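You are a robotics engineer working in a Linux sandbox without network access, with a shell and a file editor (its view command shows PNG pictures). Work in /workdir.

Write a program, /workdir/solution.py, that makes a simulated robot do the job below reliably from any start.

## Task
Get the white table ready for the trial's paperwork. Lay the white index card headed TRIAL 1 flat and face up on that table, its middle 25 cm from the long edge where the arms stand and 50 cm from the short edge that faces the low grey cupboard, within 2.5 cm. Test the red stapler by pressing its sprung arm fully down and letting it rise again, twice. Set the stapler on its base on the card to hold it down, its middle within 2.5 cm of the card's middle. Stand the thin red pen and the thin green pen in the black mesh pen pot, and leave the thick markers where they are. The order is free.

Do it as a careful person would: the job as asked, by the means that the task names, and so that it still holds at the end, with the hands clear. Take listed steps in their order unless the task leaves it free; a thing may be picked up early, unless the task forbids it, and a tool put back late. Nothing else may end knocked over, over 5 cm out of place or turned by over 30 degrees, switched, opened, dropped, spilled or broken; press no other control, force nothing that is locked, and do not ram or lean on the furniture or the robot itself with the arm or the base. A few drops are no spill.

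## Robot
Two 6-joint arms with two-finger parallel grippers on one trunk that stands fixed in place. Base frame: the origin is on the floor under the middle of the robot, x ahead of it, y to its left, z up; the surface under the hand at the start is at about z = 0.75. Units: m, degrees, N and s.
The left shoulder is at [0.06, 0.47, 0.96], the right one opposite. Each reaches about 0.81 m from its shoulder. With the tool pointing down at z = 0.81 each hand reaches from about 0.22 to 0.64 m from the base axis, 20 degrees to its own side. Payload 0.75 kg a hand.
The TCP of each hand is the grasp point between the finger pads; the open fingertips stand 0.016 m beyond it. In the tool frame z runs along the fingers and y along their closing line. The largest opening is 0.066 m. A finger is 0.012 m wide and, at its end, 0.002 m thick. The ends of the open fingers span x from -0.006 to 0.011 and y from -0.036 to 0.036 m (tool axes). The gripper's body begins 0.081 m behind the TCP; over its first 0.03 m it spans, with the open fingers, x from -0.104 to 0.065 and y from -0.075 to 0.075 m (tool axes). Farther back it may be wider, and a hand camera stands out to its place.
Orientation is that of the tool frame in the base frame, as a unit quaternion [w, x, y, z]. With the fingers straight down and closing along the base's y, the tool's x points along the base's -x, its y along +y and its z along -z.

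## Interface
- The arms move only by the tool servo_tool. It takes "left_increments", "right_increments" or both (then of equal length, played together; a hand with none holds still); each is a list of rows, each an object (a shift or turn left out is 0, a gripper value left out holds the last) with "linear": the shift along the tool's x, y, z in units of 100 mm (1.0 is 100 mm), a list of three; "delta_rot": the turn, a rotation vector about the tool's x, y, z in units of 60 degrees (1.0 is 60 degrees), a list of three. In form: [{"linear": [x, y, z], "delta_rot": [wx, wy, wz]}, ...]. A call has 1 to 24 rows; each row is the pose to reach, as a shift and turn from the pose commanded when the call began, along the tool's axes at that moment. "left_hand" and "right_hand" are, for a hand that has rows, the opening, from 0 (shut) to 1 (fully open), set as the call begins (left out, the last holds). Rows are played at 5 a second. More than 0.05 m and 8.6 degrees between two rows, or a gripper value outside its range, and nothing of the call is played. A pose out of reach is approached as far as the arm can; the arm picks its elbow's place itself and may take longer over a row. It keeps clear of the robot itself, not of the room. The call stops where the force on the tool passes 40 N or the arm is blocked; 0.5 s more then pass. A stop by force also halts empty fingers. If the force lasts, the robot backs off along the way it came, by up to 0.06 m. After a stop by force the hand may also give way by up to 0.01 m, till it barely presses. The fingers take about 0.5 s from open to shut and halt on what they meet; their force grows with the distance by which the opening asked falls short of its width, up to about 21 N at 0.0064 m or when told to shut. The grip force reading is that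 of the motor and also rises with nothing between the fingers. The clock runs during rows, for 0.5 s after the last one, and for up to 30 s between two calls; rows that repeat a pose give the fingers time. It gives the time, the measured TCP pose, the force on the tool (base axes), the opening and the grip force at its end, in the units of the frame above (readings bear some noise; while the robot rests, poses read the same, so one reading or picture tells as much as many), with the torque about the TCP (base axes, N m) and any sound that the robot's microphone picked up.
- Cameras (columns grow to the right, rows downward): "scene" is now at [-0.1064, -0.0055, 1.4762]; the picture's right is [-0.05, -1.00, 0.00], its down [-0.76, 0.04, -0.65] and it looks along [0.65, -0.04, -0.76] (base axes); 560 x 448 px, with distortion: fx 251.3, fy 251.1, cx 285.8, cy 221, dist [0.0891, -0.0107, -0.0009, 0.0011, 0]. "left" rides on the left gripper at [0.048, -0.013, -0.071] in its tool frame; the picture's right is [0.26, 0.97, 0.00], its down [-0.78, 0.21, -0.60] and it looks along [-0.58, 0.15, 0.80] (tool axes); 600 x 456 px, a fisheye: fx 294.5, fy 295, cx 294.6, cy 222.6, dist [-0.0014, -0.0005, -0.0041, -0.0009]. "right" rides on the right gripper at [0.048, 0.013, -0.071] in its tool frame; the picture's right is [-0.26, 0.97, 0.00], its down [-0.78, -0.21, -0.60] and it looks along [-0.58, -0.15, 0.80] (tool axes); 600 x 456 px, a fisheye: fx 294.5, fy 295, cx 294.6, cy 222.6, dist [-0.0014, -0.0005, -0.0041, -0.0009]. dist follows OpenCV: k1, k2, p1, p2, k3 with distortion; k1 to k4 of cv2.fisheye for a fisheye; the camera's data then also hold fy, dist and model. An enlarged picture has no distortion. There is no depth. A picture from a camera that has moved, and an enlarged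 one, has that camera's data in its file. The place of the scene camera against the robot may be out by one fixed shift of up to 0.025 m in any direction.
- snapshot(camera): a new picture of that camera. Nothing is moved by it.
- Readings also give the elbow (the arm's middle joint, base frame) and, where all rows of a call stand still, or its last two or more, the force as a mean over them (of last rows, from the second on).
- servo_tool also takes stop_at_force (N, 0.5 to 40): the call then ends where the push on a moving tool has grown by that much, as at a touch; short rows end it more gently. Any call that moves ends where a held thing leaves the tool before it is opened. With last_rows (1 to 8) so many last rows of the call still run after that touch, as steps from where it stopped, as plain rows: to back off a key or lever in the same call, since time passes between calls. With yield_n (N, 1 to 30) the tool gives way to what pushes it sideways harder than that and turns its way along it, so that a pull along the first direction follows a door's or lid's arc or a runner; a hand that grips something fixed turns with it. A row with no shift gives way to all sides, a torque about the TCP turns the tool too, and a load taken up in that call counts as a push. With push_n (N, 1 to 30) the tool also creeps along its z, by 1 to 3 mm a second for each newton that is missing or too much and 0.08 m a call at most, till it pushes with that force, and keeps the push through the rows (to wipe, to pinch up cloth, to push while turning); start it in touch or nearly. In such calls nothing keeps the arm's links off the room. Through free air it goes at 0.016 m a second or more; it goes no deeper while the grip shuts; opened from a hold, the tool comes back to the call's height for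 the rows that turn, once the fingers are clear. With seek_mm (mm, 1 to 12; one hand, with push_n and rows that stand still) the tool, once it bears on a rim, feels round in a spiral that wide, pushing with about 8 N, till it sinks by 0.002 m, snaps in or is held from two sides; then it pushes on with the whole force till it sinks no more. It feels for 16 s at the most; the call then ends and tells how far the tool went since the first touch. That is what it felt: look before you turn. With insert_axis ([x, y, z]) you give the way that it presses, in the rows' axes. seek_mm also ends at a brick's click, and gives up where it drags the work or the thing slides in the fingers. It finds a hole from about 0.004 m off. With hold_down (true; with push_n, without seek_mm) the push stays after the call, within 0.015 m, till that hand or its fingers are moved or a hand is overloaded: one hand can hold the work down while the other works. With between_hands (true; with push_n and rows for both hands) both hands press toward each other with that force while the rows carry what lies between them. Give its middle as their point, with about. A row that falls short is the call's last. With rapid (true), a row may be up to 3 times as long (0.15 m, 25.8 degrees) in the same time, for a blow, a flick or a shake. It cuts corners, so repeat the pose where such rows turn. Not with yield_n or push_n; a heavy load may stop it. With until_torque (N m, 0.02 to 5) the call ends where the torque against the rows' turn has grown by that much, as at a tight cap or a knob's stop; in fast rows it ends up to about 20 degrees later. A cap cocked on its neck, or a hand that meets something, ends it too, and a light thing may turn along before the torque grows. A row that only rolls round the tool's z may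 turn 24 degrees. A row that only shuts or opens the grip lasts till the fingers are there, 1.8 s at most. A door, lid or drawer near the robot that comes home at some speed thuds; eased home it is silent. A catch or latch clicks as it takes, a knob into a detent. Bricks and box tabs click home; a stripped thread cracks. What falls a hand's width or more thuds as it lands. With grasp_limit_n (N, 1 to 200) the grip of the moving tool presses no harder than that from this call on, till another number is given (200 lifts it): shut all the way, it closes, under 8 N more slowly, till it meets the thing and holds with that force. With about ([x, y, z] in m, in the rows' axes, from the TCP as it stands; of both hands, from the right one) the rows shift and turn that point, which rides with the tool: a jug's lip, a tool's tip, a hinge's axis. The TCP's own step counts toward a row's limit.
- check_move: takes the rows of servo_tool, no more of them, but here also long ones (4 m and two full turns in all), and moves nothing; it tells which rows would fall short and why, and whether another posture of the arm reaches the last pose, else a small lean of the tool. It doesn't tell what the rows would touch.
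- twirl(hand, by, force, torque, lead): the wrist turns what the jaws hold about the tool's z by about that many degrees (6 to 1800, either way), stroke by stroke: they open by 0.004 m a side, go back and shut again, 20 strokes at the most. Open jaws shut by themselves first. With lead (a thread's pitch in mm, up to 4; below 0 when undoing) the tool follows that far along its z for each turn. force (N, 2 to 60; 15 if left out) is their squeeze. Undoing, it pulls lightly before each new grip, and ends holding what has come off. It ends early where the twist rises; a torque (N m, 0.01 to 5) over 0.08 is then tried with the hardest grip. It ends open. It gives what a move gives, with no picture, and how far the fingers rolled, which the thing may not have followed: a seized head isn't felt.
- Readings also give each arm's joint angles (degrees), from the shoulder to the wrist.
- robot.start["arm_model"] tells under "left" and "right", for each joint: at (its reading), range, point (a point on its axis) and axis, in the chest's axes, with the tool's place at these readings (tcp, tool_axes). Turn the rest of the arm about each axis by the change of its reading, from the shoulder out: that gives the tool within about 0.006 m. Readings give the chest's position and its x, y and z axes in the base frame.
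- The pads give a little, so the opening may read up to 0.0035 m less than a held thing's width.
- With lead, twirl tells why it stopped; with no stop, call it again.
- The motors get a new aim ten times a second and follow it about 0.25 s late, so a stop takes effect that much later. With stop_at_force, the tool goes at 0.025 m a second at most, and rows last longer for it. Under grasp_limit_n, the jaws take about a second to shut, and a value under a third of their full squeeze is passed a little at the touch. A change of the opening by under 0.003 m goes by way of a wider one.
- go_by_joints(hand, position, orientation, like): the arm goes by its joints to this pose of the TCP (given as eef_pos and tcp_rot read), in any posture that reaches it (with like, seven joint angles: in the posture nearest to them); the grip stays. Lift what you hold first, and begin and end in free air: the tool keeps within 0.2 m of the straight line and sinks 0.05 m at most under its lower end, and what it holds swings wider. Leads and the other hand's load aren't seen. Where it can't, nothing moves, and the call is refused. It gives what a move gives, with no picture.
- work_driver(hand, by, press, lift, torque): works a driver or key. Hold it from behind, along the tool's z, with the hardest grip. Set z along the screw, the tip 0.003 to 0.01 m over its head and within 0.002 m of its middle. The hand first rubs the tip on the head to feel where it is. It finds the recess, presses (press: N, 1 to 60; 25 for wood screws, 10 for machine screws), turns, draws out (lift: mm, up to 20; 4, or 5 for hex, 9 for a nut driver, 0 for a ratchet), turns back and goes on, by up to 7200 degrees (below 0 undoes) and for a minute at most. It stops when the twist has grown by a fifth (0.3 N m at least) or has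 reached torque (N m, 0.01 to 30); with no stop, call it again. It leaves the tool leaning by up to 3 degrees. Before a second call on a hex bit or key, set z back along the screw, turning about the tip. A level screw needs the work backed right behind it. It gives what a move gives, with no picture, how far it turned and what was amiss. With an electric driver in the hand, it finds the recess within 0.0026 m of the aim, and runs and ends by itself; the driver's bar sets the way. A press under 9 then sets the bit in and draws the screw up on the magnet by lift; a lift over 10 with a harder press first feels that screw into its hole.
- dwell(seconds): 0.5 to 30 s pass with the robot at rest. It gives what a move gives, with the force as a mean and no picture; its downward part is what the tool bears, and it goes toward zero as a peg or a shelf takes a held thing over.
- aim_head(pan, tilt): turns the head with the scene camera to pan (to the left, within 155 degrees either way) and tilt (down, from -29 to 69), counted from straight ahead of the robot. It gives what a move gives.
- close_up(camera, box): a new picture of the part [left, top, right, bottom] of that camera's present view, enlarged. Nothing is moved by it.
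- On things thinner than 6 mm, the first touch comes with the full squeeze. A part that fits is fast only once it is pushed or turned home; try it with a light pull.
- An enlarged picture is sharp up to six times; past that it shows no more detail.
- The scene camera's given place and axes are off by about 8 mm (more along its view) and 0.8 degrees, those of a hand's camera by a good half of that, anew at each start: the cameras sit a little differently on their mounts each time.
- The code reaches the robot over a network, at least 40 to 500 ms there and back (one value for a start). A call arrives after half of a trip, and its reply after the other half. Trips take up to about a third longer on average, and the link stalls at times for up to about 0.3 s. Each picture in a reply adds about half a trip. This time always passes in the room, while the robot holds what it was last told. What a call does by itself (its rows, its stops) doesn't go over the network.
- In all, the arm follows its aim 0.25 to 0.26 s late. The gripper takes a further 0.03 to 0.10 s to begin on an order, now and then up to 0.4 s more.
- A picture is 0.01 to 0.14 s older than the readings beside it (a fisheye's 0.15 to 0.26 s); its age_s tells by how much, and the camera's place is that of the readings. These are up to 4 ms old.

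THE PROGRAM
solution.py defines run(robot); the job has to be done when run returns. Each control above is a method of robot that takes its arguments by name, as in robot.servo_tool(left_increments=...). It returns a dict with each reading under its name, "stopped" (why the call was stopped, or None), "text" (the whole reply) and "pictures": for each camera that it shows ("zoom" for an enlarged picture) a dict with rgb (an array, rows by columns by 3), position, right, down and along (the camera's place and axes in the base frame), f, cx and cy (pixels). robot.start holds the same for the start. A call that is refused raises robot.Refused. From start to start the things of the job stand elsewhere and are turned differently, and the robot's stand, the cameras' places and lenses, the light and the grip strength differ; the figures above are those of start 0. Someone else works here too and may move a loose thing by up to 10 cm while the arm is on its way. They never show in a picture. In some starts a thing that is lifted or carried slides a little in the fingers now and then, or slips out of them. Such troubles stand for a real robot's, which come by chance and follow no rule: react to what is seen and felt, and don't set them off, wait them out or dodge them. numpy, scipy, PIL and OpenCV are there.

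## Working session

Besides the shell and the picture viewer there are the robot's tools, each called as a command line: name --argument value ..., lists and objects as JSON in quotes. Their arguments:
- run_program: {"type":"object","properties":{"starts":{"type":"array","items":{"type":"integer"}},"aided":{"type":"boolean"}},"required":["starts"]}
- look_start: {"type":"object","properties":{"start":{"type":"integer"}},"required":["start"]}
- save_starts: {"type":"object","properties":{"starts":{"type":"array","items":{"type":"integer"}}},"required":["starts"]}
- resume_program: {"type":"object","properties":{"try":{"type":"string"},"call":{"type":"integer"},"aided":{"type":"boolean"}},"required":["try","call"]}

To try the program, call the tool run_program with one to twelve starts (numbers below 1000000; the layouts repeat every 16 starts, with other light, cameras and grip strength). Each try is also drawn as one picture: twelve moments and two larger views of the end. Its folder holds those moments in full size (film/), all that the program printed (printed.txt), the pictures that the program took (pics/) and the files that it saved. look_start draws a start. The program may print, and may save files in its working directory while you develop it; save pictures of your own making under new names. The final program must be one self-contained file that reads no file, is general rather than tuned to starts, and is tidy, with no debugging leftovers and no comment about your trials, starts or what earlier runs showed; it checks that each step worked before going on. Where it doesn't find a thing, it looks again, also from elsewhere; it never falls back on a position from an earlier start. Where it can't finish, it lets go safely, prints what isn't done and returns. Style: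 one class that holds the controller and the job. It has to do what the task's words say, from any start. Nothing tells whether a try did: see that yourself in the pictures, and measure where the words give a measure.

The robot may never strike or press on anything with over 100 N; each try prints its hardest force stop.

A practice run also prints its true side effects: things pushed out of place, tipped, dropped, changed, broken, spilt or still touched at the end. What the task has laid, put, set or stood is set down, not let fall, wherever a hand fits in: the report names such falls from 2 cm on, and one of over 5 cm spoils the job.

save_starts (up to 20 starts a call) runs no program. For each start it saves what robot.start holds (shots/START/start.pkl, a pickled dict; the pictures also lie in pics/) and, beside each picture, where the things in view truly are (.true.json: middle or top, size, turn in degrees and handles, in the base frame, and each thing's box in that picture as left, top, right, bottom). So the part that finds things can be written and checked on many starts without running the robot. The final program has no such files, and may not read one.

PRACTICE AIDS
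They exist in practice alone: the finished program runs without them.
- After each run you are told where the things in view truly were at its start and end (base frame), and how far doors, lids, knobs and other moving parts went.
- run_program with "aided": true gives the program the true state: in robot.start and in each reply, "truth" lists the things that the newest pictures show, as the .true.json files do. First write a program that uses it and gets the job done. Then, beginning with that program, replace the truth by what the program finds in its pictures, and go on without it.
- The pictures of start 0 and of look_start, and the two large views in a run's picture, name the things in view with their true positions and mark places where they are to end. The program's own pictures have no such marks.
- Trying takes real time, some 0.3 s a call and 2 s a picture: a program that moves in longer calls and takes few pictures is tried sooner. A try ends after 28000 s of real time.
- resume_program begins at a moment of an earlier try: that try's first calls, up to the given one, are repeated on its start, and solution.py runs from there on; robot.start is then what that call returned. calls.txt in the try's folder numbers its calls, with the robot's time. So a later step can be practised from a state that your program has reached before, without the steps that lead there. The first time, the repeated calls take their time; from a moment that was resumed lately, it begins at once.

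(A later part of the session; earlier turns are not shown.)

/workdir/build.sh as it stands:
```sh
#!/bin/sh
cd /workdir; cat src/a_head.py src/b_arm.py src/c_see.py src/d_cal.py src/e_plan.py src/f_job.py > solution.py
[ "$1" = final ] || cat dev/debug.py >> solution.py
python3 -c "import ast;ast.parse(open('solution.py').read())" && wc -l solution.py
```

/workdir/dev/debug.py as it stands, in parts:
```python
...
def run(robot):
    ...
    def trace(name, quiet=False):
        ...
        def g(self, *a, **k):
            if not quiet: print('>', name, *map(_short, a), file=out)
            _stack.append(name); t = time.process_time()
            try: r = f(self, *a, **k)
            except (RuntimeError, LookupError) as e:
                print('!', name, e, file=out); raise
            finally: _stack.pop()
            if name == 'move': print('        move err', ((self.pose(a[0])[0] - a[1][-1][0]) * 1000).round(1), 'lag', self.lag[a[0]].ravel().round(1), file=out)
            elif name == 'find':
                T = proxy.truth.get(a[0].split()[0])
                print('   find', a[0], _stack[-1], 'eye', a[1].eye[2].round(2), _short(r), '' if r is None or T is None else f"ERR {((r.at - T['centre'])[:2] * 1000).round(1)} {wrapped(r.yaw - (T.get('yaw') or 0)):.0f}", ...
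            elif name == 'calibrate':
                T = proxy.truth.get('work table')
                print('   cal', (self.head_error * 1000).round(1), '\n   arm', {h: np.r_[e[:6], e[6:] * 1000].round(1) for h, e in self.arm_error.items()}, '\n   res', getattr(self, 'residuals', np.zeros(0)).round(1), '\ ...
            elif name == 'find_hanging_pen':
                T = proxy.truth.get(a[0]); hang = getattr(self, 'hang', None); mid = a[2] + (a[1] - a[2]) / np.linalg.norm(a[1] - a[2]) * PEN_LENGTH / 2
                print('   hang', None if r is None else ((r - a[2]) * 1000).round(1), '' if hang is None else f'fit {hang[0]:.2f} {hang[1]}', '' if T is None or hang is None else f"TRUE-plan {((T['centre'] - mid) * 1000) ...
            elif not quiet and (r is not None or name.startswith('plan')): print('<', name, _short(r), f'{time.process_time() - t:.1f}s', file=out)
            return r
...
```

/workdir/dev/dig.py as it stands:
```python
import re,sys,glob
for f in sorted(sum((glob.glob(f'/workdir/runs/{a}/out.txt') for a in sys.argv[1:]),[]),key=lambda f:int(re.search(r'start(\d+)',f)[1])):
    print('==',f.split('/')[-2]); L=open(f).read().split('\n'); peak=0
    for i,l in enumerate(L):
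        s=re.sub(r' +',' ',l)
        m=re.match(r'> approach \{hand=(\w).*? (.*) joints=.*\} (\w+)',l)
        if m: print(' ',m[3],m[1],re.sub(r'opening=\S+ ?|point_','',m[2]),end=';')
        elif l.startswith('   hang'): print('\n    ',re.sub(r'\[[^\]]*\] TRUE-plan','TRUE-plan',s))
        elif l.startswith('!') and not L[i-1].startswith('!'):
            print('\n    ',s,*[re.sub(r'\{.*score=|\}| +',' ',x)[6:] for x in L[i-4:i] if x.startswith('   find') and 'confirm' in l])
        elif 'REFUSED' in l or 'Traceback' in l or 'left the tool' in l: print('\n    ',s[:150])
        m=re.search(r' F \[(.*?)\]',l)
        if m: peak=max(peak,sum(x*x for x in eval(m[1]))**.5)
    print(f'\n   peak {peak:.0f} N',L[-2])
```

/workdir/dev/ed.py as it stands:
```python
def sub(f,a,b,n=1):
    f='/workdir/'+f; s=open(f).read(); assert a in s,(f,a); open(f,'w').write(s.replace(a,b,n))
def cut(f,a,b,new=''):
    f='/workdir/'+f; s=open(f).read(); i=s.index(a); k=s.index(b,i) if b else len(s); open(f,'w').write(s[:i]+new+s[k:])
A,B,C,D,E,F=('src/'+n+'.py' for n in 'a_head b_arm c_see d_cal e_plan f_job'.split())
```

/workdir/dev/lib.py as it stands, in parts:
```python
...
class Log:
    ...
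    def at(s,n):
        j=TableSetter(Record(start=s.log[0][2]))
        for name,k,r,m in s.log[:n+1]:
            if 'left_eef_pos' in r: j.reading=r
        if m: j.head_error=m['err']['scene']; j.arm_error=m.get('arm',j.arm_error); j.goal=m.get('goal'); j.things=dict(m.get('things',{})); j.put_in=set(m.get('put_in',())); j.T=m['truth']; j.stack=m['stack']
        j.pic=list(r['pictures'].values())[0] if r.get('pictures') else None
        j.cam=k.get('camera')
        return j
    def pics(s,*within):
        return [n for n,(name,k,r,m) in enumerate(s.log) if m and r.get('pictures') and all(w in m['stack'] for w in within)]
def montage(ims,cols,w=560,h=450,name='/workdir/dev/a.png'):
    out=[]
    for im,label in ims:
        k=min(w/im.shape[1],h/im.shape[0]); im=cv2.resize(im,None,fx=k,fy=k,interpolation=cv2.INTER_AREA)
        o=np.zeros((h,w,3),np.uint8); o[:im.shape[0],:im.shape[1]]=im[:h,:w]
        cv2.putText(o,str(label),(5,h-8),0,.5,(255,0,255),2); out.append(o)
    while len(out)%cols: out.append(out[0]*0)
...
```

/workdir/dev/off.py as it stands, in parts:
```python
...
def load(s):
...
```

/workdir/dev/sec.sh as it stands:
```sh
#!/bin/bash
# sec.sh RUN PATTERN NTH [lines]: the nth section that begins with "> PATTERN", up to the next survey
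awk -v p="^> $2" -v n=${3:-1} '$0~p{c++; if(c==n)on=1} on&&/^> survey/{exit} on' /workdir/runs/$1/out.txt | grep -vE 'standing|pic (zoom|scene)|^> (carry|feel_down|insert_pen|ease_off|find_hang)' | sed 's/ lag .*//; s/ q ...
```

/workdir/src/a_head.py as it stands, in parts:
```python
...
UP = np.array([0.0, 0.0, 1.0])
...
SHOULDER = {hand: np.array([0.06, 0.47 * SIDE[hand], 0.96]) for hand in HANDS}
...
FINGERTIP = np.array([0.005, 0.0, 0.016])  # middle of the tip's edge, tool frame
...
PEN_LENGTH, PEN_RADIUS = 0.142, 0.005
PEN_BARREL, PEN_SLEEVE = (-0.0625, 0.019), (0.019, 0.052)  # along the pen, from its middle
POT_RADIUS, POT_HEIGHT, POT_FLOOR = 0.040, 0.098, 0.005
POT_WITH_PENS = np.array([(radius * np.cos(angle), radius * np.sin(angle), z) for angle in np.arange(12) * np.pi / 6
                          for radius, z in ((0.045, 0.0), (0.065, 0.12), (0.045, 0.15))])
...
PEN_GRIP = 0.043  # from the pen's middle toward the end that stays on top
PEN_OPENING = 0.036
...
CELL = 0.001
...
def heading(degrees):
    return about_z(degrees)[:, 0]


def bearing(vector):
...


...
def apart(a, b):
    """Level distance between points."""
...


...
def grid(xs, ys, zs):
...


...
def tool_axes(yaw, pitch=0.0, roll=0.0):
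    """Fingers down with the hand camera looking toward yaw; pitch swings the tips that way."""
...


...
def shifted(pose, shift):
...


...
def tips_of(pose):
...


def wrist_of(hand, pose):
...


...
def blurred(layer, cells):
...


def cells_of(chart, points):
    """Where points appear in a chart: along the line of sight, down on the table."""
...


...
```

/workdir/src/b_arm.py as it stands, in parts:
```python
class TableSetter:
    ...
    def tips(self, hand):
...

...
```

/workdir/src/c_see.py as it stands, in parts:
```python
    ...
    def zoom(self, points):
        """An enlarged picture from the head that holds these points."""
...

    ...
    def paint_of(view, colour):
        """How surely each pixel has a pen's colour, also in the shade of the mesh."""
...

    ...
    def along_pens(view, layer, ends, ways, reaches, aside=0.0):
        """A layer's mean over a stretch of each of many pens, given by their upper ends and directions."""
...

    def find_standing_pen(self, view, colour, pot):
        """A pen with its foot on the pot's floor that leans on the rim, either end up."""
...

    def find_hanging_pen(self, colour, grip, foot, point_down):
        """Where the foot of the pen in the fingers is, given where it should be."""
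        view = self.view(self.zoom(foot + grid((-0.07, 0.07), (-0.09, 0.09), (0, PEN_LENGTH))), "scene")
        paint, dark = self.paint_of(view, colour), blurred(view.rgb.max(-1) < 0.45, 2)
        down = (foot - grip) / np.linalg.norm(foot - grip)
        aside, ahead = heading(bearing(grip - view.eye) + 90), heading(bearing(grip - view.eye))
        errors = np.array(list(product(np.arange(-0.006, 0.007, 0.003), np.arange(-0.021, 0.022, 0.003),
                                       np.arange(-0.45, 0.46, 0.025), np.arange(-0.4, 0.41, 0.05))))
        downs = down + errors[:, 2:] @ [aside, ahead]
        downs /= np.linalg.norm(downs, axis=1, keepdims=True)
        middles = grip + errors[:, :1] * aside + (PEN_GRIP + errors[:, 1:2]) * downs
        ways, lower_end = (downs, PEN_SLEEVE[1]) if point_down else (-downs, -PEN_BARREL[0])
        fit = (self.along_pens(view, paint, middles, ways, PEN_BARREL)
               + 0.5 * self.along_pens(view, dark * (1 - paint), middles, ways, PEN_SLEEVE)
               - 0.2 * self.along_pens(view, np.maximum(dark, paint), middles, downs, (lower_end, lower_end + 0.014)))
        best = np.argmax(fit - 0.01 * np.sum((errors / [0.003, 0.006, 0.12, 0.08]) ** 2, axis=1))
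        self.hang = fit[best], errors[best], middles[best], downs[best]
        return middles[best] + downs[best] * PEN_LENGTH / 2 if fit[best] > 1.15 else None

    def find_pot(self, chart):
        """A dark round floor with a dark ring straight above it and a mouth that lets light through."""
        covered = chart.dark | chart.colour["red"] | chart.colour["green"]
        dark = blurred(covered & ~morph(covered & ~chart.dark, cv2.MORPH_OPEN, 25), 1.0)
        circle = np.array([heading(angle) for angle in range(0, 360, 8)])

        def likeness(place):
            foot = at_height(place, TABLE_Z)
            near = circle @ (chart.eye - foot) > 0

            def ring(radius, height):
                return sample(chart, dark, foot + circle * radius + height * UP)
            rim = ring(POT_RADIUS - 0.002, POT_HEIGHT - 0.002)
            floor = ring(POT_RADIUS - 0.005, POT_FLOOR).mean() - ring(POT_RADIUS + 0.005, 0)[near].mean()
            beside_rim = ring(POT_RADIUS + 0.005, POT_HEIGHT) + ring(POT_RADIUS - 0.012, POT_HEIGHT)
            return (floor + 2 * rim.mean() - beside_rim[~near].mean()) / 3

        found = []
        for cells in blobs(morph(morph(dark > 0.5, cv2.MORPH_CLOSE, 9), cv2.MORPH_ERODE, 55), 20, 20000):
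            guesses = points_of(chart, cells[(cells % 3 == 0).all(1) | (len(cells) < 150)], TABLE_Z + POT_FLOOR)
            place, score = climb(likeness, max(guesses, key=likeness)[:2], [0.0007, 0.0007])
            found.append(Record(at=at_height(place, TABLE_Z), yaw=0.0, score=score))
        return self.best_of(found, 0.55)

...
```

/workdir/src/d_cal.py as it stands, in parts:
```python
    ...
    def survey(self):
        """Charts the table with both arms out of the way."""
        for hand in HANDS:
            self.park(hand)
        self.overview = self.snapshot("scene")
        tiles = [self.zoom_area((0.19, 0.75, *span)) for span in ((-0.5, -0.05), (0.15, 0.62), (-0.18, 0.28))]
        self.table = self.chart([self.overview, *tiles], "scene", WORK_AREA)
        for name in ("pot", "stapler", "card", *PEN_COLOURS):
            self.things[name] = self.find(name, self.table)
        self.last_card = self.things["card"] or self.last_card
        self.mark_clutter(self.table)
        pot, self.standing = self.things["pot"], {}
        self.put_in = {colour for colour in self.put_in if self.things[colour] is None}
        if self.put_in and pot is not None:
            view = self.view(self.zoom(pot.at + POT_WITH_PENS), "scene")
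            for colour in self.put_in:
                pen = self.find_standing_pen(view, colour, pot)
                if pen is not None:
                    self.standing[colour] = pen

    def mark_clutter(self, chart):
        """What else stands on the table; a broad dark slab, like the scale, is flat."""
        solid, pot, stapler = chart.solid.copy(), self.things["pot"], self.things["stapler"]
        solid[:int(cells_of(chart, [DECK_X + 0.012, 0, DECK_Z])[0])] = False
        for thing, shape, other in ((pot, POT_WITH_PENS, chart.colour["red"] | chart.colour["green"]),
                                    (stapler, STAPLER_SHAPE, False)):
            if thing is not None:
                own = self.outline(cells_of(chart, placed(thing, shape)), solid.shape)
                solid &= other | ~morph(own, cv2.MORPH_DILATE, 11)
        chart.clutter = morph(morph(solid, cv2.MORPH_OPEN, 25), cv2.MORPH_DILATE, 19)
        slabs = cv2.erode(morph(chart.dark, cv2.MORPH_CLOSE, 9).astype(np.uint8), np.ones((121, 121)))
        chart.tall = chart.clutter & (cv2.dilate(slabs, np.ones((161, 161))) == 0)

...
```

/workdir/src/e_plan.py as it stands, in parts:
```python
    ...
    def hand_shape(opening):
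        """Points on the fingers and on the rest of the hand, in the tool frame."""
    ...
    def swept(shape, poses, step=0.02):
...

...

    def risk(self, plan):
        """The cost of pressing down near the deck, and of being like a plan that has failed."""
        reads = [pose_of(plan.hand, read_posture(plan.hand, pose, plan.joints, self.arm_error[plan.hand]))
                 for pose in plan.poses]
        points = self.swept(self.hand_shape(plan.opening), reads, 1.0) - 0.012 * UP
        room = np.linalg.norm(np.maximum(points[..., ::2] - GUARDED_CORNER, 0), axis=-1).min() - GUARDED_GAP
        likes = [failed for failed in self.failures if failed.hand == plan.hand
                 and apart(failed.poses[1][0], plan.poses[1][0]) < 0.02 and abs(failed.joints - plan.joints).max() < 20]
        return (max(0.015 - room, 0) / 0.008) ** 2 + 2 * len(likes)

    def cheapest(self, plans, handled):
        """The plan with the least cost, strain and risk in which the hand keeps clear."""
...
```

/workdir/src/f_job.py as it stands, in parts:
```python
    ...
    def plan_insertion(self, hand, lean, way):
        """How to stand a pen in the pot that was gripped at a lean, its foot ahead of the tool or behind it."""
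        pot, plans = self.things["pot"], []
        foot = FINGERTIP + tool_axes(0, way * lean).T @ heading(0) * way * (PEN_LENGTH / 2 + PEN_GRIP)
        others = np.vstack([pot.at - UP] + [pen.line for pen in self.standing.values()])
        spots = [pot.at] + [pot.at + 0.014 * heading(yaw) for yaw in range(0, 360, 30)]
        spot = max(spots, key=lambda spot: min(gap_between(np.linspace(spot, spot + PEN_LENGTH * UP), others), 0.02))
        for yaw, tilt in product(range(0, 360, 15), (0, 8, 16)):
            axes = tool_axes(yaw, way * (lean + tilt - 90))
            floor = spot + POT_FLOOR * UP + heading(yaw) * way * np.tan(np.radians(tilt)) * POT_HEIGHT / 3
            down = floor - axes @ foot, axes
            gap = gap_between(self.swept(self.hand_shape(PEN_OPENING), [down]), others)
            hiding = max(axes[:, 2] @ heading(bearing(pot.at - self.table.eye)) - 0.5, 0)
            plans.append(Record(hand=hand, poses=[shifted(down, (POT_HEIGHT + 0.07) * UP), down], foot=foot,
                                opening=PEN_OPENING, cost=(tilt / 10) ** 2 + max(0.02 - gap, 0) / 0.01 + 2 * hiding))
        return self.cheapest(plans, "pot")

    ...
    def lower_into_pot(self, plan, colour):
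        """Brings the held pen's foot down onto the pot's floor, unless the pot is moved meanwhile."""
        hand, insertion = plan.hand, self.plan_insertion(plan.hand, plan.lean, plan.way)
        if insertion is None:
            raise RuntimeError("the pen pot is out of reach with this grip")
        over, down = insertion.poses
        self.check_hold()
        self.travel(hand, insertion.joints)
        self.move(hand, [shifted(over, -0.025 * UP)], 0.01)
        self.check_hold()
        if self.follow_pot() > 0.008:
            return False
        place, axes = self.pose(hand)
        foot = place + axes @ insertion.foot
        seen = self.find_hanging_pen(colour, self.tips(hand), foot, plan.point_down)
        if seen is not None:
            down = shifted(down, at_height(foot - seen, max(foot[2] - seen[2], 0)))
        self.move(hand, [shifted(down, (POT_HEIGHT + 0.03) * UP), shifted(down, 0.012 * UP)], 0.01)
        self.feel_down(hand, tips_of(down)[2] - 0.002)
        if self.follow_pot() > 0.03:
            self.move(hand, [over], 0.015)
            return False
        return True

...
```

```bash
cd /workdir && python3 dev/dig.py '012_*' | grep -v '^$' | cut -c1-260; grep -E 'find green|standing|~ green' runs/012_start15/out.txt | tail -32 | cut -c1-170
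```

```text
== 012_start4
  red l lean=15 way=1 down=False cost=2.570;
      hang [10.9 3. 0.6] fit 1.43 TRUE-plan [-0.6 8.6 2.8] TRUE-seen [-4.3 5.6 2.5] [0.901, 1.043]
  green r cost=0.660;  green l lean=42 way=1 down=False cost=2.186;
      hang [-0. -0. -6.] fit 1.39 TRUE-plan [-1.6 2.8 -5.9] TRUE-seen [-1.6 2.8 0.1] [0.894, 1.036]
  stapler r cost=0.846;  card r cost=2.102;  card r cost=0.471;  stapler r cost=1.821;
   peak 28 N cpu 48.863281193
== 012_start5
  red l lean=42 way=1 down=False cost=4.607;
      hang [8.5 9.4 0.7] fit 1.40 TRUE-plan [-3.7 6. 3.9] TRUE-seen [-6.9 2.5 3.7] [0.904, 1.047]
  green l lean=42 way=1 down=False cost=5.182;
      hang [ 4.5 4.8 -5.9] fit 1.38 TRUE-plan [-2.5 0.8 -4.2] TRUE-seen [-4.3 -1.1 1.7] [0.895, 1.037]
  stapler r cost=2.096;  card l cost=0.559;  stapler r cost=3.744;
   peak 28 N cpu 39.73038961
== 012_start8
  red l lean=15 way=1 down=True cost=6.543;
      REFUSED go_by_joints it found no way there; nothing moved
      hang [-2.2 5.6 -5.9] fit 1.31 TRUE-plan [-3.8 5.8 -4.3] TRUE-seen [-2.2 1.9 1.7] [0.893, 1.036]
  green l lean=42 way=1 down=True cost=2.890;
      REFUSED go_by_joints it found no way there; nothing moved
      hang [ 2. 10.6 -5.7] fit 1.31 TRUE-plan [-2.8 8.1 0.3] TRUE-seen [-2.9 2.1 6.2] [0.9, 1.042]
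  stapler r cost=0.339;  card l cost=0.253;  stapler r cost=1.215;
   peak 23 N cpu 37.430181098
== 012_start9
  red l lean=42 way=1 down=True cost=1.424;
      hang [3.1 7.4 0.4] fit 1.34 TRUE-plan [0.6 3.8 6.7] TRUE-seen [-0.6 1. 6.6] [0.905, 1.047]
  green r cost=0.963;  green l lean=30 way=1 down=True cost=1.531;
      #157 205s move l tips [301.7 21.7 872.4] F [2.1, -2.6, 7.0] w 0.0 q stopped in row 10 (left hand): the held thing left the tool; the commanded pose i
     ! move stopped in row 10 (left hand): the held thing left the tool; the commanded pose is now the measured one
     ! pot_pen stopped in row 10 (left hand): the held thing left the tool; the commanded pose is now the measured one
  green l lean=30 way=-1 down=True cost=1.604;
      hang [-1.2 2.8 -5.9] fit 1.37 TRUE-plan [ 0.5 4. -5.3] TRUE-seen [1. 2.8 0.7] [0.891, 1.033]
  stapler r cost=1.380;  card l cost=0.453;  stapler r cost=5.443;
   peak 31 N cpu 47.640714842
== 012_start11
  red l lean=15 way=1 down=False cost=2.879;
      hang None fit 0.46 TRUE-plan [-1.2 -4.8 2.2] TRUE-seen [ 6.4 -10.8 7.2] [0.898, 1.04]
  green r cost=0.864;  green l lean=30 way=-1 down=True cost=1.251;
     ! pot_pen the fingers missed the green pen
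  green l lean=42 way=1 down=True cost=2.713;
      REFUSED go_by_joints it found no way there; nothing moved
      hang [-1. 2.8 -6. ] fit 1.30 TRUE-plan [-2.4 1.2 -2.9] TRUE-seen [-2. 0. 3.1] [0.899, 1.041]
  stapler r cost=0.984;  card l cost=6.341;  card l cost=0.502;  stapler r cost=1.731;
   peak 27 N cpu 57.809677504
== 012_start12
  red l lean=42 way=1 down=False cost=2.142;
     ! pot_pen the fingers missed the red pen
  red l lean=42 way=1 down=False cost=1.870;
      hang [9.3 6.5 0.5] fit 1.29 TRUE-plan [-0.9 2.3 1.7] TRUE-seen [-4.4 -0.1 1.5] [0.898, 1.04]
  green l lean=42 way=1 down=False cost=4.230;
      hang [ 4.9 3.4 -5.9] fit 1.41 TRUE-plan [-0.4 -2.8 -3.9] TRUE-seen [-2.3 -4.1 2. ] [0.894, 1.036]
  stapler r cost=0.165;  card l cost=6.446;  card l cost=0.946;  stapler r cost=3.253;
   peak 29 N cpu 50.84638758
== 012_start13
      REFUSED go_by_joints it found no way there; nothing moved
  red r cost=3.480;  red l lean=15 way=1 down=True cost=2.936;
      hang [-2.6 11.7 -5.4] fit 1.41 TRUE-plan [ 1.5 4.9 -3.8] TRUE-seen [2.6 0.2 1.9] [0.895, 1.037]
  green r cost=0.622;  green l lean=15 way=1 down=True cost=1.711;
      hang [-0.7 2.9 3. ] fit 1.29 TRUE-plan [2.7 6.5 3.3] TRUE-seen [3.4 3.6 0.3] [0.899, 1.041]
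  stapler r cost=0.527;  card r cost=0.867;  stapler r cost=1.091;
   peak 29 N cpu 51.311644111
== 012_start14
  red l lean=15 way=1 down=True cost=1.630;
      hang [-7.8 2.2 0.2] fit 1.33 TRUE-plan [-0.4 0.6 2.1] TRUE-seen [ 3.5 -1.9 2. ] [0.899, 1.041]
  green r cost=1.151;
     ! carry the fingers missed the green pen
  green l lean=15 way=1 down=False cost=1.895;
      hang [ 0.8 10.8 -5.6] fit 1.40 TRUE-plan [-1.1 -0.4 -1.6] TRUE-seen [-0.6 -6.4 4.3] [0.895, 1.037]
  stapler r cost=0.313;  card l cost=1.044;  stapler r cost=3.511;
     ! confirm the stapler is not seen where it was stapler confirm eye 1.46 None  stapler confirm eye 0.89  0.716  ERR [26.1 15.1] -174
  stapler r cost=4.046;
   peak 35 N cpu 50.590764588
== 012_start15
  red l lean=15 way=1 down=True cost=1.351;
      hang [ 6.5 13.5 -5.2] fit 1.33 TRUE-plan [-0.6 5.3 -0.1] TRUE-seen [-2.5 -1.8 5.6] [0.897, 1.04]
  green r cost=0.771;  green l lean=42 way=1 down=True cost=1.171;
      REFUSED go_by_joints it found no way there; nothing moved
      hang [ 4. 5.4 -5.8] fit 1.42 TRUE-plan [ 0.2 1.8 -2.6] TRUE-seen [-1.4 -0.4 3.3] [0.895, 1.037]
  green l lean=15 way=1 down=False cost=2.870;
     ! confirm the green pen is not seen where it was green confirm eye 1.46 None  green confirm eye 0.89 None 
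     ! pot_pen no way was found to bring the green pen to the pot
     ! pot_pen no way was found to bring the green pen to the pot
     ! pot_pen no way was found to bring the green pen to the pot
  stapler r cost=0.501;  card l cost=1.181;  stapler r cost=6.335;
   peak 30 N cpu 61.058355778
        ~ green [0.581, 0.339, 0.839] -135.0 tilt 91 [0.768, 0.91]
        ~ green [0.58, 0.339, 0.832] -142.0 tilt 92 [0.761, 0.904]
        ~ green [0.58, 0.338, 0.83] -138.0 tilt 92 [0.759, 0.902]
        ~ green [0.58, 0.338, 0.828] -135.0 tilt 92 [0.757, 0.899]
        ~ green [0.581, 0.338, 0.825] -135.0 tilt 92 [0.754, 0.896]
        ~ green [0.575, 0.363, 0.814] -94.0 tilt 58 [0.751, 0.877]
   find green survey eye 1.46 {at=[0.482 0.663 0.75 ] yaw=-165.557 score=0.508} ERR [-92.8 300.3] -72
> find_standing_pen <chart> red {at=[0.591 0.357 0.75 ] yaw=0.000 score=0.8475322}
< find_standing_pen {score=0.8422249} 0.1s
   find green confirm eye 1.46 None 
   find green confirm eye 0.89 None 
   find green survey eye 1.46 {at=[0.67  0.428 0.75 ] yaw=-133.086 score=0.567} ERR [95.3 64.7] -39
> find_standing_pen <chart> red {at=[0.591 0.358 0.75 ] yaw=0.000 score=0.84742707}
< find_standing_pen {score=0.8407243} 0.1s
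   find green survey eye 1.46 {at=[0.67  0.428 0.75 ] yaw=-133.045 score=0.572} ERR [95.3 64.8] -39
> find_standing_pen <chart> red {at=[0.591 0.357 0.75 ] yaw=0.000 score=0.8490064}
< find_standing_pen {score=0.8419114} 0.1s
   find green survey eye 1.46 {at=[0.67  0.428 0.75 ] yaw=-133.097 score=0.580} ERR [95.3 64.7] -39
> find_standing_pen <chart> red {at=[0.591 0.357 0.75 ] yaw=0.000 score=0.8478017}
< find_standing_pen {score=0.84231406} 0.1s
   find green survey eye 1.46 {at=[0.67  0.428 0.75 ] yaw=-133.029 score=0.570} ERR [95.3 64.9] -39
> find_standing_pen <chart> red {at=[0.591 0.357 0.75 ] yaw=0.000 score=0.84817314}
< find_standing_pen {score=0.841935} 0.1s
   find green survey eye 1.46 {at=[0.67  0.428 0.75 ] yaw=-133.048 score=0.580} ERR [95.3 65. ] -39
> find_standing_pen <chart> red {at=[0.591 0.358 0.75 ] yaw=0.000 score=0.8495946}
< find_standing_pen {score=0.842366} 0.1s
   find green survey eye 1.46 {at=[0.67  0.428 0.75 ] yaw=-133.067 score=0.582} ERR [95.2 64.7] -39
> find_standing_pen <chart> red {at=[0.591 0.357 0.75 ] yaw=0.000 score=0.8473045}
< find_standing_pen {score=0.84203506} 0.1s
   find green survey eye 1.46 {at=[0.67  0.428 0.75 ] yaw=-133.067 score=0.579} ERR [95.4 64.8] -39
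> find_standing_pen <chart> red {at=[0.591 0.358 0.75 ] yaw=0.000 score=0.85026544}
< find_standing_pen {score=0.84264547} 0.1s
```

```bash
cd /workdir && dev/sec.sh 012_start9 'pot_pen green' 2 40 | tail -14; cat > dev/t22.py <<'E'
exec(open('/workdir/dev/lib.py').read())
L=Log('012_start11'); N=L.pics('find_hanging_pen'); print(N)
print([t for t in L.log[N[0]][2]['truth'] if t['name']=='pen'])
ims=[]
for d in '012_start11 012_start4 012_start15 010_start10'.split():
    L=Log(d)
    for n in L.pics('find_hanging_pen'): ims.append((L.at(n).pic['rgb'],f'{d} {n}'))
montage(ims,4,400,330)
E
python3 dev/t22.py
```

```text
 #149 195s nudge l [296.2 24.4 763.6] F [-7.3, 11.4, 6.8] w 0.0356
 #150 196s nudge l [296. 23.5 761.8] F [-5.0, 9.2, 6.6] w 0.0356
 #151 197s nudge l [296. 23.2 759.3] F [-4.5, 7.2, 7.6] w 0.0356
 #152 198s nudge l [296. 23.8 754.6] F [-6.6, 10.1, 7.6] w 0.0356
 #153 199s nudge l [295.8 23.4 752. ] F [-6.2, 8.5, 6.1] w 0.0356
 #154 200s nudge l [296.3 22.7 752. ] F [-7.1, 13.5, 13.4] w 0.036
< feel_down True 0.0s
 #155 201s ease_off l [296.2 22.7 752. ] F [-2.1, 2.1, 0.4] w 0.036
 #156 203s grip l [295.1 22.5 752.1] F [-1.4, 2.3, 0.4] w 0.0106
 ~ green [0.283, -0.015, 0.756] -105.0 tilt 13 [0.749, 0.763]
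 #157 205s move l [301.7 21.7 872.4] F [2.1, -2.6, 7.0] w 0.0 q stopped in row 10 (left hand): the held thing left the tool; the commanded pose is now the measured one
 ~ green [0.291, -0.011, 0.756] -107.0 tilt 90 [0.75, 0.762]
! move stopped in row 10 (left hand): the held thing left the tool; the commanded pose is now the measured one
! pot_pen stopped in row 10 (left hand): the held thing left the tool; the commanded pose is now the measured one
[103, 194]
[{'name': 'pen', 'centre': [0.575, 0.285, 0.969], 'size': [0.142, 0.012, 0.01], 'yaw': 0.0, 'tilt': 89, 'foot_top_z': [0.898, 1.04]}, {'name': 'pen', 'centre': [0.275, -0.316, 0.755], 'size': [0.142, 0.012, 0.01], 'yaw': 170.0, 'tilt': 0, 'foot_top_z': [0.75, 0.76]}]
```

View /workdir/dev/a.png

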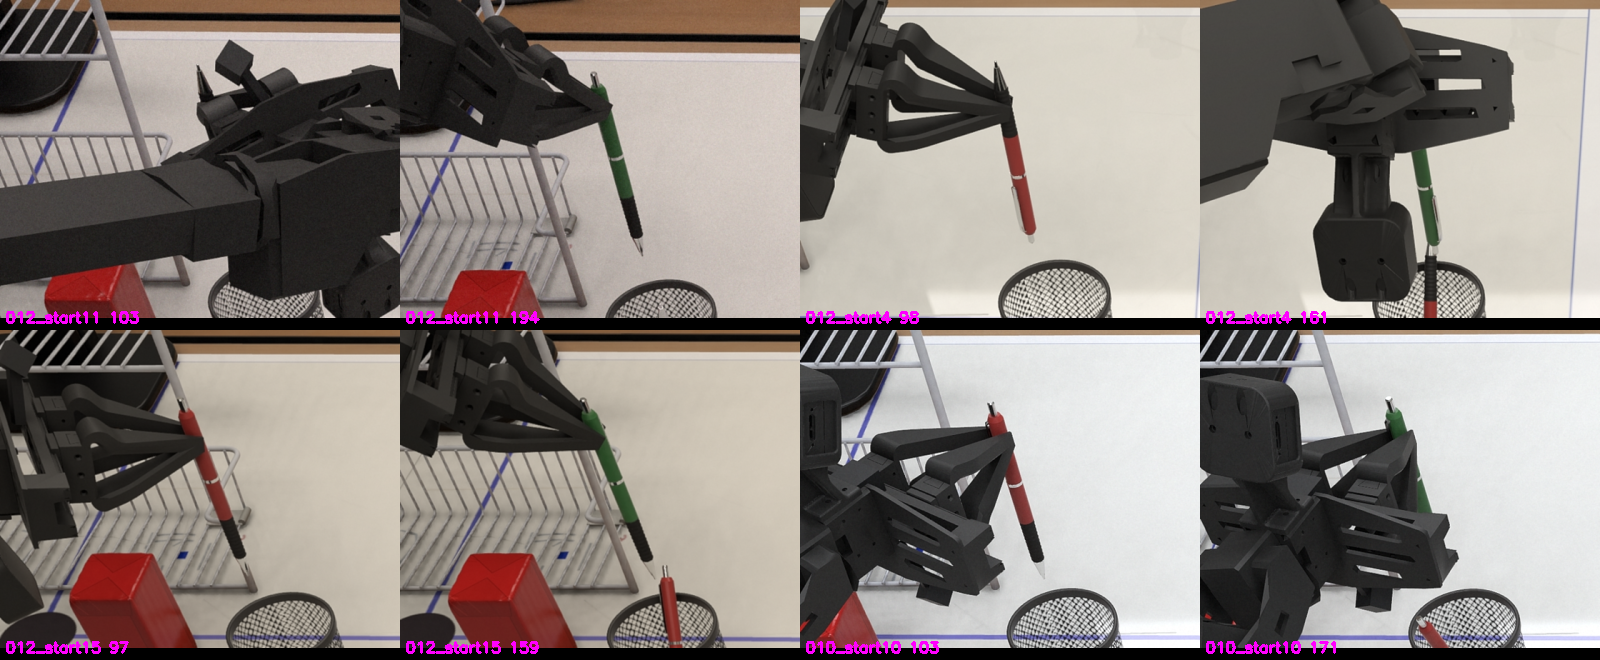

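```bash
cd /workdir && cat > /tmp/e3.py <<'E'
exec(open('/workdir/dev/ed.py').read())
cut(C,'''    def find_hanging_pen(''','''    def find_pot(''','''    def find_hanging_pen(self, colour, pose, foot, point_down):
        """Where the foot of the pen in the fingers is, given where it should be; it may have slid or swivelled."""
        view = self.view(self.zoom(foot + grid((-0.07, 0.07), (-0.09, 0.09), (0, PEN_LENGTH))), "scene")
        paint, dark = self.paint_of(view, colour), blurred(view.rgb.max(-1) < 0.45, 2)
        grip, closing = tips_of(pose), pose[1][:, 1]
        down = (foot - grip) / np.linalg.norm(foot - grip)
        errors = np.array(list(product(np.arange(-0.008, 0.009, 0.002), np.arange(-0.021, 0.022, 0.003),
                                       np.arange(-0.5, 0.51, 0.025), np.arange(-0.075, 0.08, 0.025))))
        downs = down + errors[:, 2:] @ [np.cross(closing, down), closing]
        downs /= np.linalg.norm(downs, axis=1, keepdims=True)
        middles = grip + errors[:, :1] * heading(bearing(grip - view.eye) + 90) + (PEN_GRIP + errors[:, 1:2]) * downs
        ways, lower_end = (downs, PEN_SLEEVE[1]) if point_down else (-downs, -PEN_BARREL[0])
        fit = (self.along_pens(view, blurred(paint, 3), middles, ways, PEN_BARREL)
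               + 0.5 * self.along_pens(view, blurred(dark * (1 - paint), 3), middles, ways, PEN_SLEEVE)
               - 0.2 * self.along_pens(view, np.maximum(dark, paint), middles, downs, (lower_end, lower_end + 0.014)))
        best = np.argmax(fit - 0.01 * np.sum((errors / [0.004, 0.008, 0.1, 0.03]) ** 2, axis=1))
        self.hang = fit[best], errors[best], middles[best], downs[best]
        return middles[best] + downs[best] * PEN_LENGTH / 2 if fit[best] > 1.1 else None

''')
sub(F,'self.find_hanging_pen(colour, self.tips(hand), foot,','self.find_hanging_pen(colour, (place, axes), foot,')
cut(F,'''            hiding = max(''','''        return self.cheapest(plans, "pot")''','''            over = shifted(down, (POT_HEIGHT + 0.07) * UP)
            hidden = self.hidden_share(hand, over, np.linspace(tips_of(over), over[0] + axes @ foot, 8)[3:])
            plans.append(Record(hand=hand, poses=[over, down], foot=foot, opening=PEN_OPENING,
                                cost=(tilt / 10) ** 2 + max(0.02 - gap, 0) / 0.01 + 3 * hidden))
''')
sub(E,'''    def risk(self, plan):''','''    def hidden_share(self, hand, pose, points):
        """The share of points that hand and forearm hide from the head."""
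        forearm = np.linspace(SHOULDER[hand] + wrist_of(hand, pose), SHOULDER[hand] + 0.3 * UP, 20)[:10]
        arm = np.vstack([self.swept(self.hand_shape(0.0), [pose])[0], forearm - 0.02 * UP, forearm + 0.02 * UP])
        return np.mean(apart(cells_of(self.table, arm)[:, None], cells_of(self.table, points)).min(0) < 0.025 / CELL)

    def risk(self, plan):''')
cut(D,'''        pot, self.standing = self.things["pot"], {}''','''    def mark_clutter''','''        self.look_into_pot()

    def look_into_pot(self):
        """A pen that was taken to the pot stands in it if it is seen there, and not clearly on the table."""
        pot, self.standing = self.things["pot"], {}
        if self.put_in and pot is not None:
            view = self.view(self.zoom(pot.at + POT_WITH_PENS), "scene")
            for colour in self.put_in:
                standing, lying = self.find_standing_pen(view, colour, pot), self.things[colour]
                if standing is not None and (lying is None or lying.score < min(standing.score + 0.1, 0.72)):
                    self.standing[colour], self.things[colour] = standing, None
        self.put_in = {colour for colour in self.put_in if self.things[colour] is None or self.things[colour].score < 0.72}

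''')
E
python3 /tmp/e3.py; sed -i 's/mid = a\[2\] + (a\[1\] - a\[2\]) \/ np.linalg.norm(a\[1\] - a\[2\])/mid = a[2] + (tips_of(a[1]) - a[2]) \/ np.linalg.norm(tips_of(a[1]) - a[2])/' dev/debug.py
cat > dev/t23.py <<'E'
exec(open('/workdir/dev/lib.py').read())
import re,os
for d in sys.argv[1:]:
  for d in sorted(glob.glob('/workdir/runs/'+d)):
    txt=open(d+'/out.txt').read().split('\n'); L=Log(os.path.basename(d))
    for n in L.pics('find_hanging_pen'):
        i=next(i for i,l in enumerate(txt) if l.startswith(f'   #{n} '))
        l=[l for l in txt[:i] if l.startswith('> insert_pen')][-1]
        m=re.search(r'hand=(\w+).*lean=(\d+) way=(\S+) point_down=(\w+).*\} (\w+)',l); hand,lean,way,pd,col=m[1],int(m[2]),int(m[3]),m[4]=='True',m[5]
        j=L.at(n); j.zoom=lambda p:j.pic
        f=FINGERTIP + tool_axes(0, way * lean).T @ heading(0) * way * (PEN_LENGTH / 2 + PEN_GRIP)
        pose=j.pose(hand); foot=pose[0]+pose[1]@f; r=j.find_hanging_pen(col,pose,foot,pd); T=j.T[col]
        mid=foot+(tips_of(pose)-foot)*.071/.114
        print(d[-11:],lean*way,int(pd),'tilt',T['tilt'],f'{j.hang[0]:.2f}',j.hang[1],'foot',None if r is None else ((r-foot)*1000).round(),'T-plan',((T['centre']-mid)*1000).round(),'T-seen',((T['centre']-j.hang[2])*1000).round())
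E
python3 dev/t23.py '012_*' | sed 's/  */ /g'; grep -hE 'find (red|green) survey' runs/01[02]_*/out.txt | grep -v None | sed -E 's/.*score=([0-9.]*).*ERR \[ *(-?[0-9.]*) *(-?[0-9.]*).*/\1 \2 \3/' | awk '{k=($2*$2+$3*$3<400)?"true":"false"; printf "%s %.2f\n",k,int($1*20)/20}' | sort | uniq -c | tr '\n' ';'
```

```text
012_start11 15 0 tilt 89 0.28 [0. 0.003 0. 0. ] foot None T-plan [-1. -5. 2.] T-seen [-1. -5. 5.]
012_start11 42 1 tilt 89 1.22 [ 0. 0.009 -0.05 -0.025] foot [-2. 7. -9.] T-plan [-2. 1. -3.] T-seen [-1. -2. 6.]
012_start12 42 0 tilt 90 1.21 [ 0.002 -0. 0.075 0. ] foot [-1. -7. 0.] T-plan [-1. 2. 2.] T-seen [0. 4. 2.]
012_start12 42 0 tilt 88 1.34 [ 0. 0.003 -0.05 0. ] foot [-2. -6. -3.] T-plan [-0. -3. -4.] T-seen [ 0. -1. -1.]
012_start13 15 1 tilt 86 1.30 [ 0. 0.006 -0.1 0. ] foot [-3. 12. -5.] T-plan [ 2. 5. -4.] T-seen [3. 0. 2.]
012_start13 15 1 tilt 91 1.22 [ 0.004 -0.003 0. 0. ] foot [-1. 4. 3.] T-plan [3. 6. 3.] T-seen [4. 3. 0.]
012_start14 15 1 tilt 90 1.26 [ 0.002 0.003 -0.025 0. ] foot [-2. 4. -3.] T-plan [-0. 1. 2.] T-seen [ 1. -2. 5.]
012_start14 15 0 tilt 89 1.32 [ 0.004 0.006 -0.025 -0.025] foot [-1. 8. -6.] T-plan [-1. -0. -2.] T-seen [ 0. -6. 4.]
012_start15 15 1 tilt 89 1.23 [ 0.004 -0. -0.025 0. ] foot [-3. 6. 0.] T-plan [-1. 5. -0.] T-seen [ 2. 1. -0.]
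012_start15 42 1 tilt 91 1.33 [0.002 0.003 0. 0. ] foot [-1. 2. -3.] T-plan [ 0. 2. -3.] T-seen [1. 0. 0.]
/012_start4 15 0 tilt 90 1.36 [ 0.004 -0.003 0. 0. ] foot [-1. 4. 3.] T-plan [-1. 9. 3.] T-seen [ 0. 5. -0.]
/012_start4 42 0 tilt 89 1.33 [0.002 0.009 0.025 0. ] foot [ 3. 2. -9.] T-plan [-2. 3. -6.] T-seen [-2. 1. 3.]
/012_start5 42 0 tilt 87 1.27 [ 0.002 -0.003 -0.025 -0.025] foot [-1. 6. 3.] T-plan [-4. 6. 4.] T-seen [-3. 3. 1.]
/012_start5 42 0 tilt 88 1.28 [0. 0.009 0.05 0. ] foot [ 5. 3. -9.] T-plan [-3. 1. -4.] T-seen [-5. -0. 5.]
/012_start8 15 1 tilt 89 1.22 [ 0.004 0.006 -0.05 0. ] foot [-4. 9. -6.] T-plan [-4. 6. -4.] T-seen [-1. -0. 2.]
/012_start8 42 1 tilt 90 1.22 [ 0.006 -0. -0.025 0. ] foot [-3. 8. 0.] T-plan [-3. 8. 0.] T-seen [-0. 2. 0.]
/012_start9 42 1 tilt 89 1.25 [ 0.002 -0.003 -0.025 0. ] foot [-2. 4. 3.] T-plan [1. 4. 7.] T-seen [2. 1. 4.]
/012_start9 -30 1 tilt 90 1.32 [0. 0.009 0.025 0. ] foot [-1. 3. -9.] T-plan [ 1. 4. -5.] T-seen [1. 3. 4.]
      1 false 0.50;      7 false 0.55;      1 true 0.65;      2 true 0.70;      1 true 0.75;      3 true 0.85;     20 true 0.90;     67 true 0.95;
```

```bash
cd /workdir && sed -i 's/fit\[best\] > 1.1 /fit[best] > 1.0 /' src/c_see.py && ./build.sh && python3 dev/t16.py 012_start11 012_start4 010_start10 012_start8 010_start7 2>&1 | grep -E 'start|red|green|rror' | cut -c1-200
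cat > dev/ok.py <<'E'
# ok.py RUNGLOB: verdicts from the aided logs
import pickle,glob,sys,re,numpy as np
for f in sorted(sum((glob.glob(f'/workdir/runs/{a}/log.pkl') for a in sys.argv[1:]),[]),key=lambda f:int(re.search(r'start(\d+)',f)[1])):
    T=pickle.load(open(f,'rb'))[-1][3]['truth']; c=lambda n:np.array(T[n]['centre'])
    g=np.array(T['work table']['top'])+[-.01,-.31,0]
    print(f.split('/')[-2],'card',round(np.linalg.norm((c('card')-g)[:2])*1000),'stapler',round(np.linalg.norm((c('card')-c('stapler'))[:2])*1000),c('stapler')[2],'pens',[(round(np.linalg.norm((c(p)-c('pot'))[:2])*1000),float(c(p)[2])) for p in('red','green')])
E
df -h /workdir | tail -1; du -sh runs
```

```text
1460 solution.py
012_start11 0.0
     red hand=left lean=15 way=-1 point_down=False cost=3.53 joints=[  36   27   72   -5   67 -160] [0.468 0.18  0.753] 0.5s
     green hand=right cost=1.61 joints=[ 37 -16 126   0  69  48] [0.33  0.02  0.753] 0.9s
012_start4 0.0
     red hand=left lean=15 way=1 point_down=False cost=2.89 joints=[ 32  18  86 -10  64  41] [0.487 0.241 0.753] 0.4s
     green hand=right cost=0.97 joints=[ 45   3 107   2  58  -9] [0.37  0.02  0.753] 0.8s
010_start10 0.0
     red hand=left lean=0 way=-1 point_down=True cost=1.14 joints=[49 15 90  0 76 18] [0.389 0.118 0.753] 0.3s
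     green hand=right cost=1.11 joints=[ 40  -9 119   0  69  91] [0.29  0.02  0.753] 0.6s
012_start8 0.0
     red hand=left lean=15 way=1 point_down=True cost=6.78 joints=[ 34  36  56   7  74 -26] [0.548 0.132 0.753] 1.4s
     green hand=left lean=42 way=1 point_down=True cost=3.2 joints=[ 53  40  59  33  51 -53] [ 0.382 -0.107  0.753] 0.4s
010_start7 0.1
     red hand=left lean=15 way=-1 point_down=False cost=2.18 joints=[ 35  23  79  -3  93 -10] [0.431 0.218 0.753] 0.5s
     green hand=right cost=0.67 joints=[ 45  -9 120   0  69  14] [ 0.29  -0.02   0.753] 0.7s
/dev/vda        252G  4.2G   77G   6% /
2.8G	runs
```

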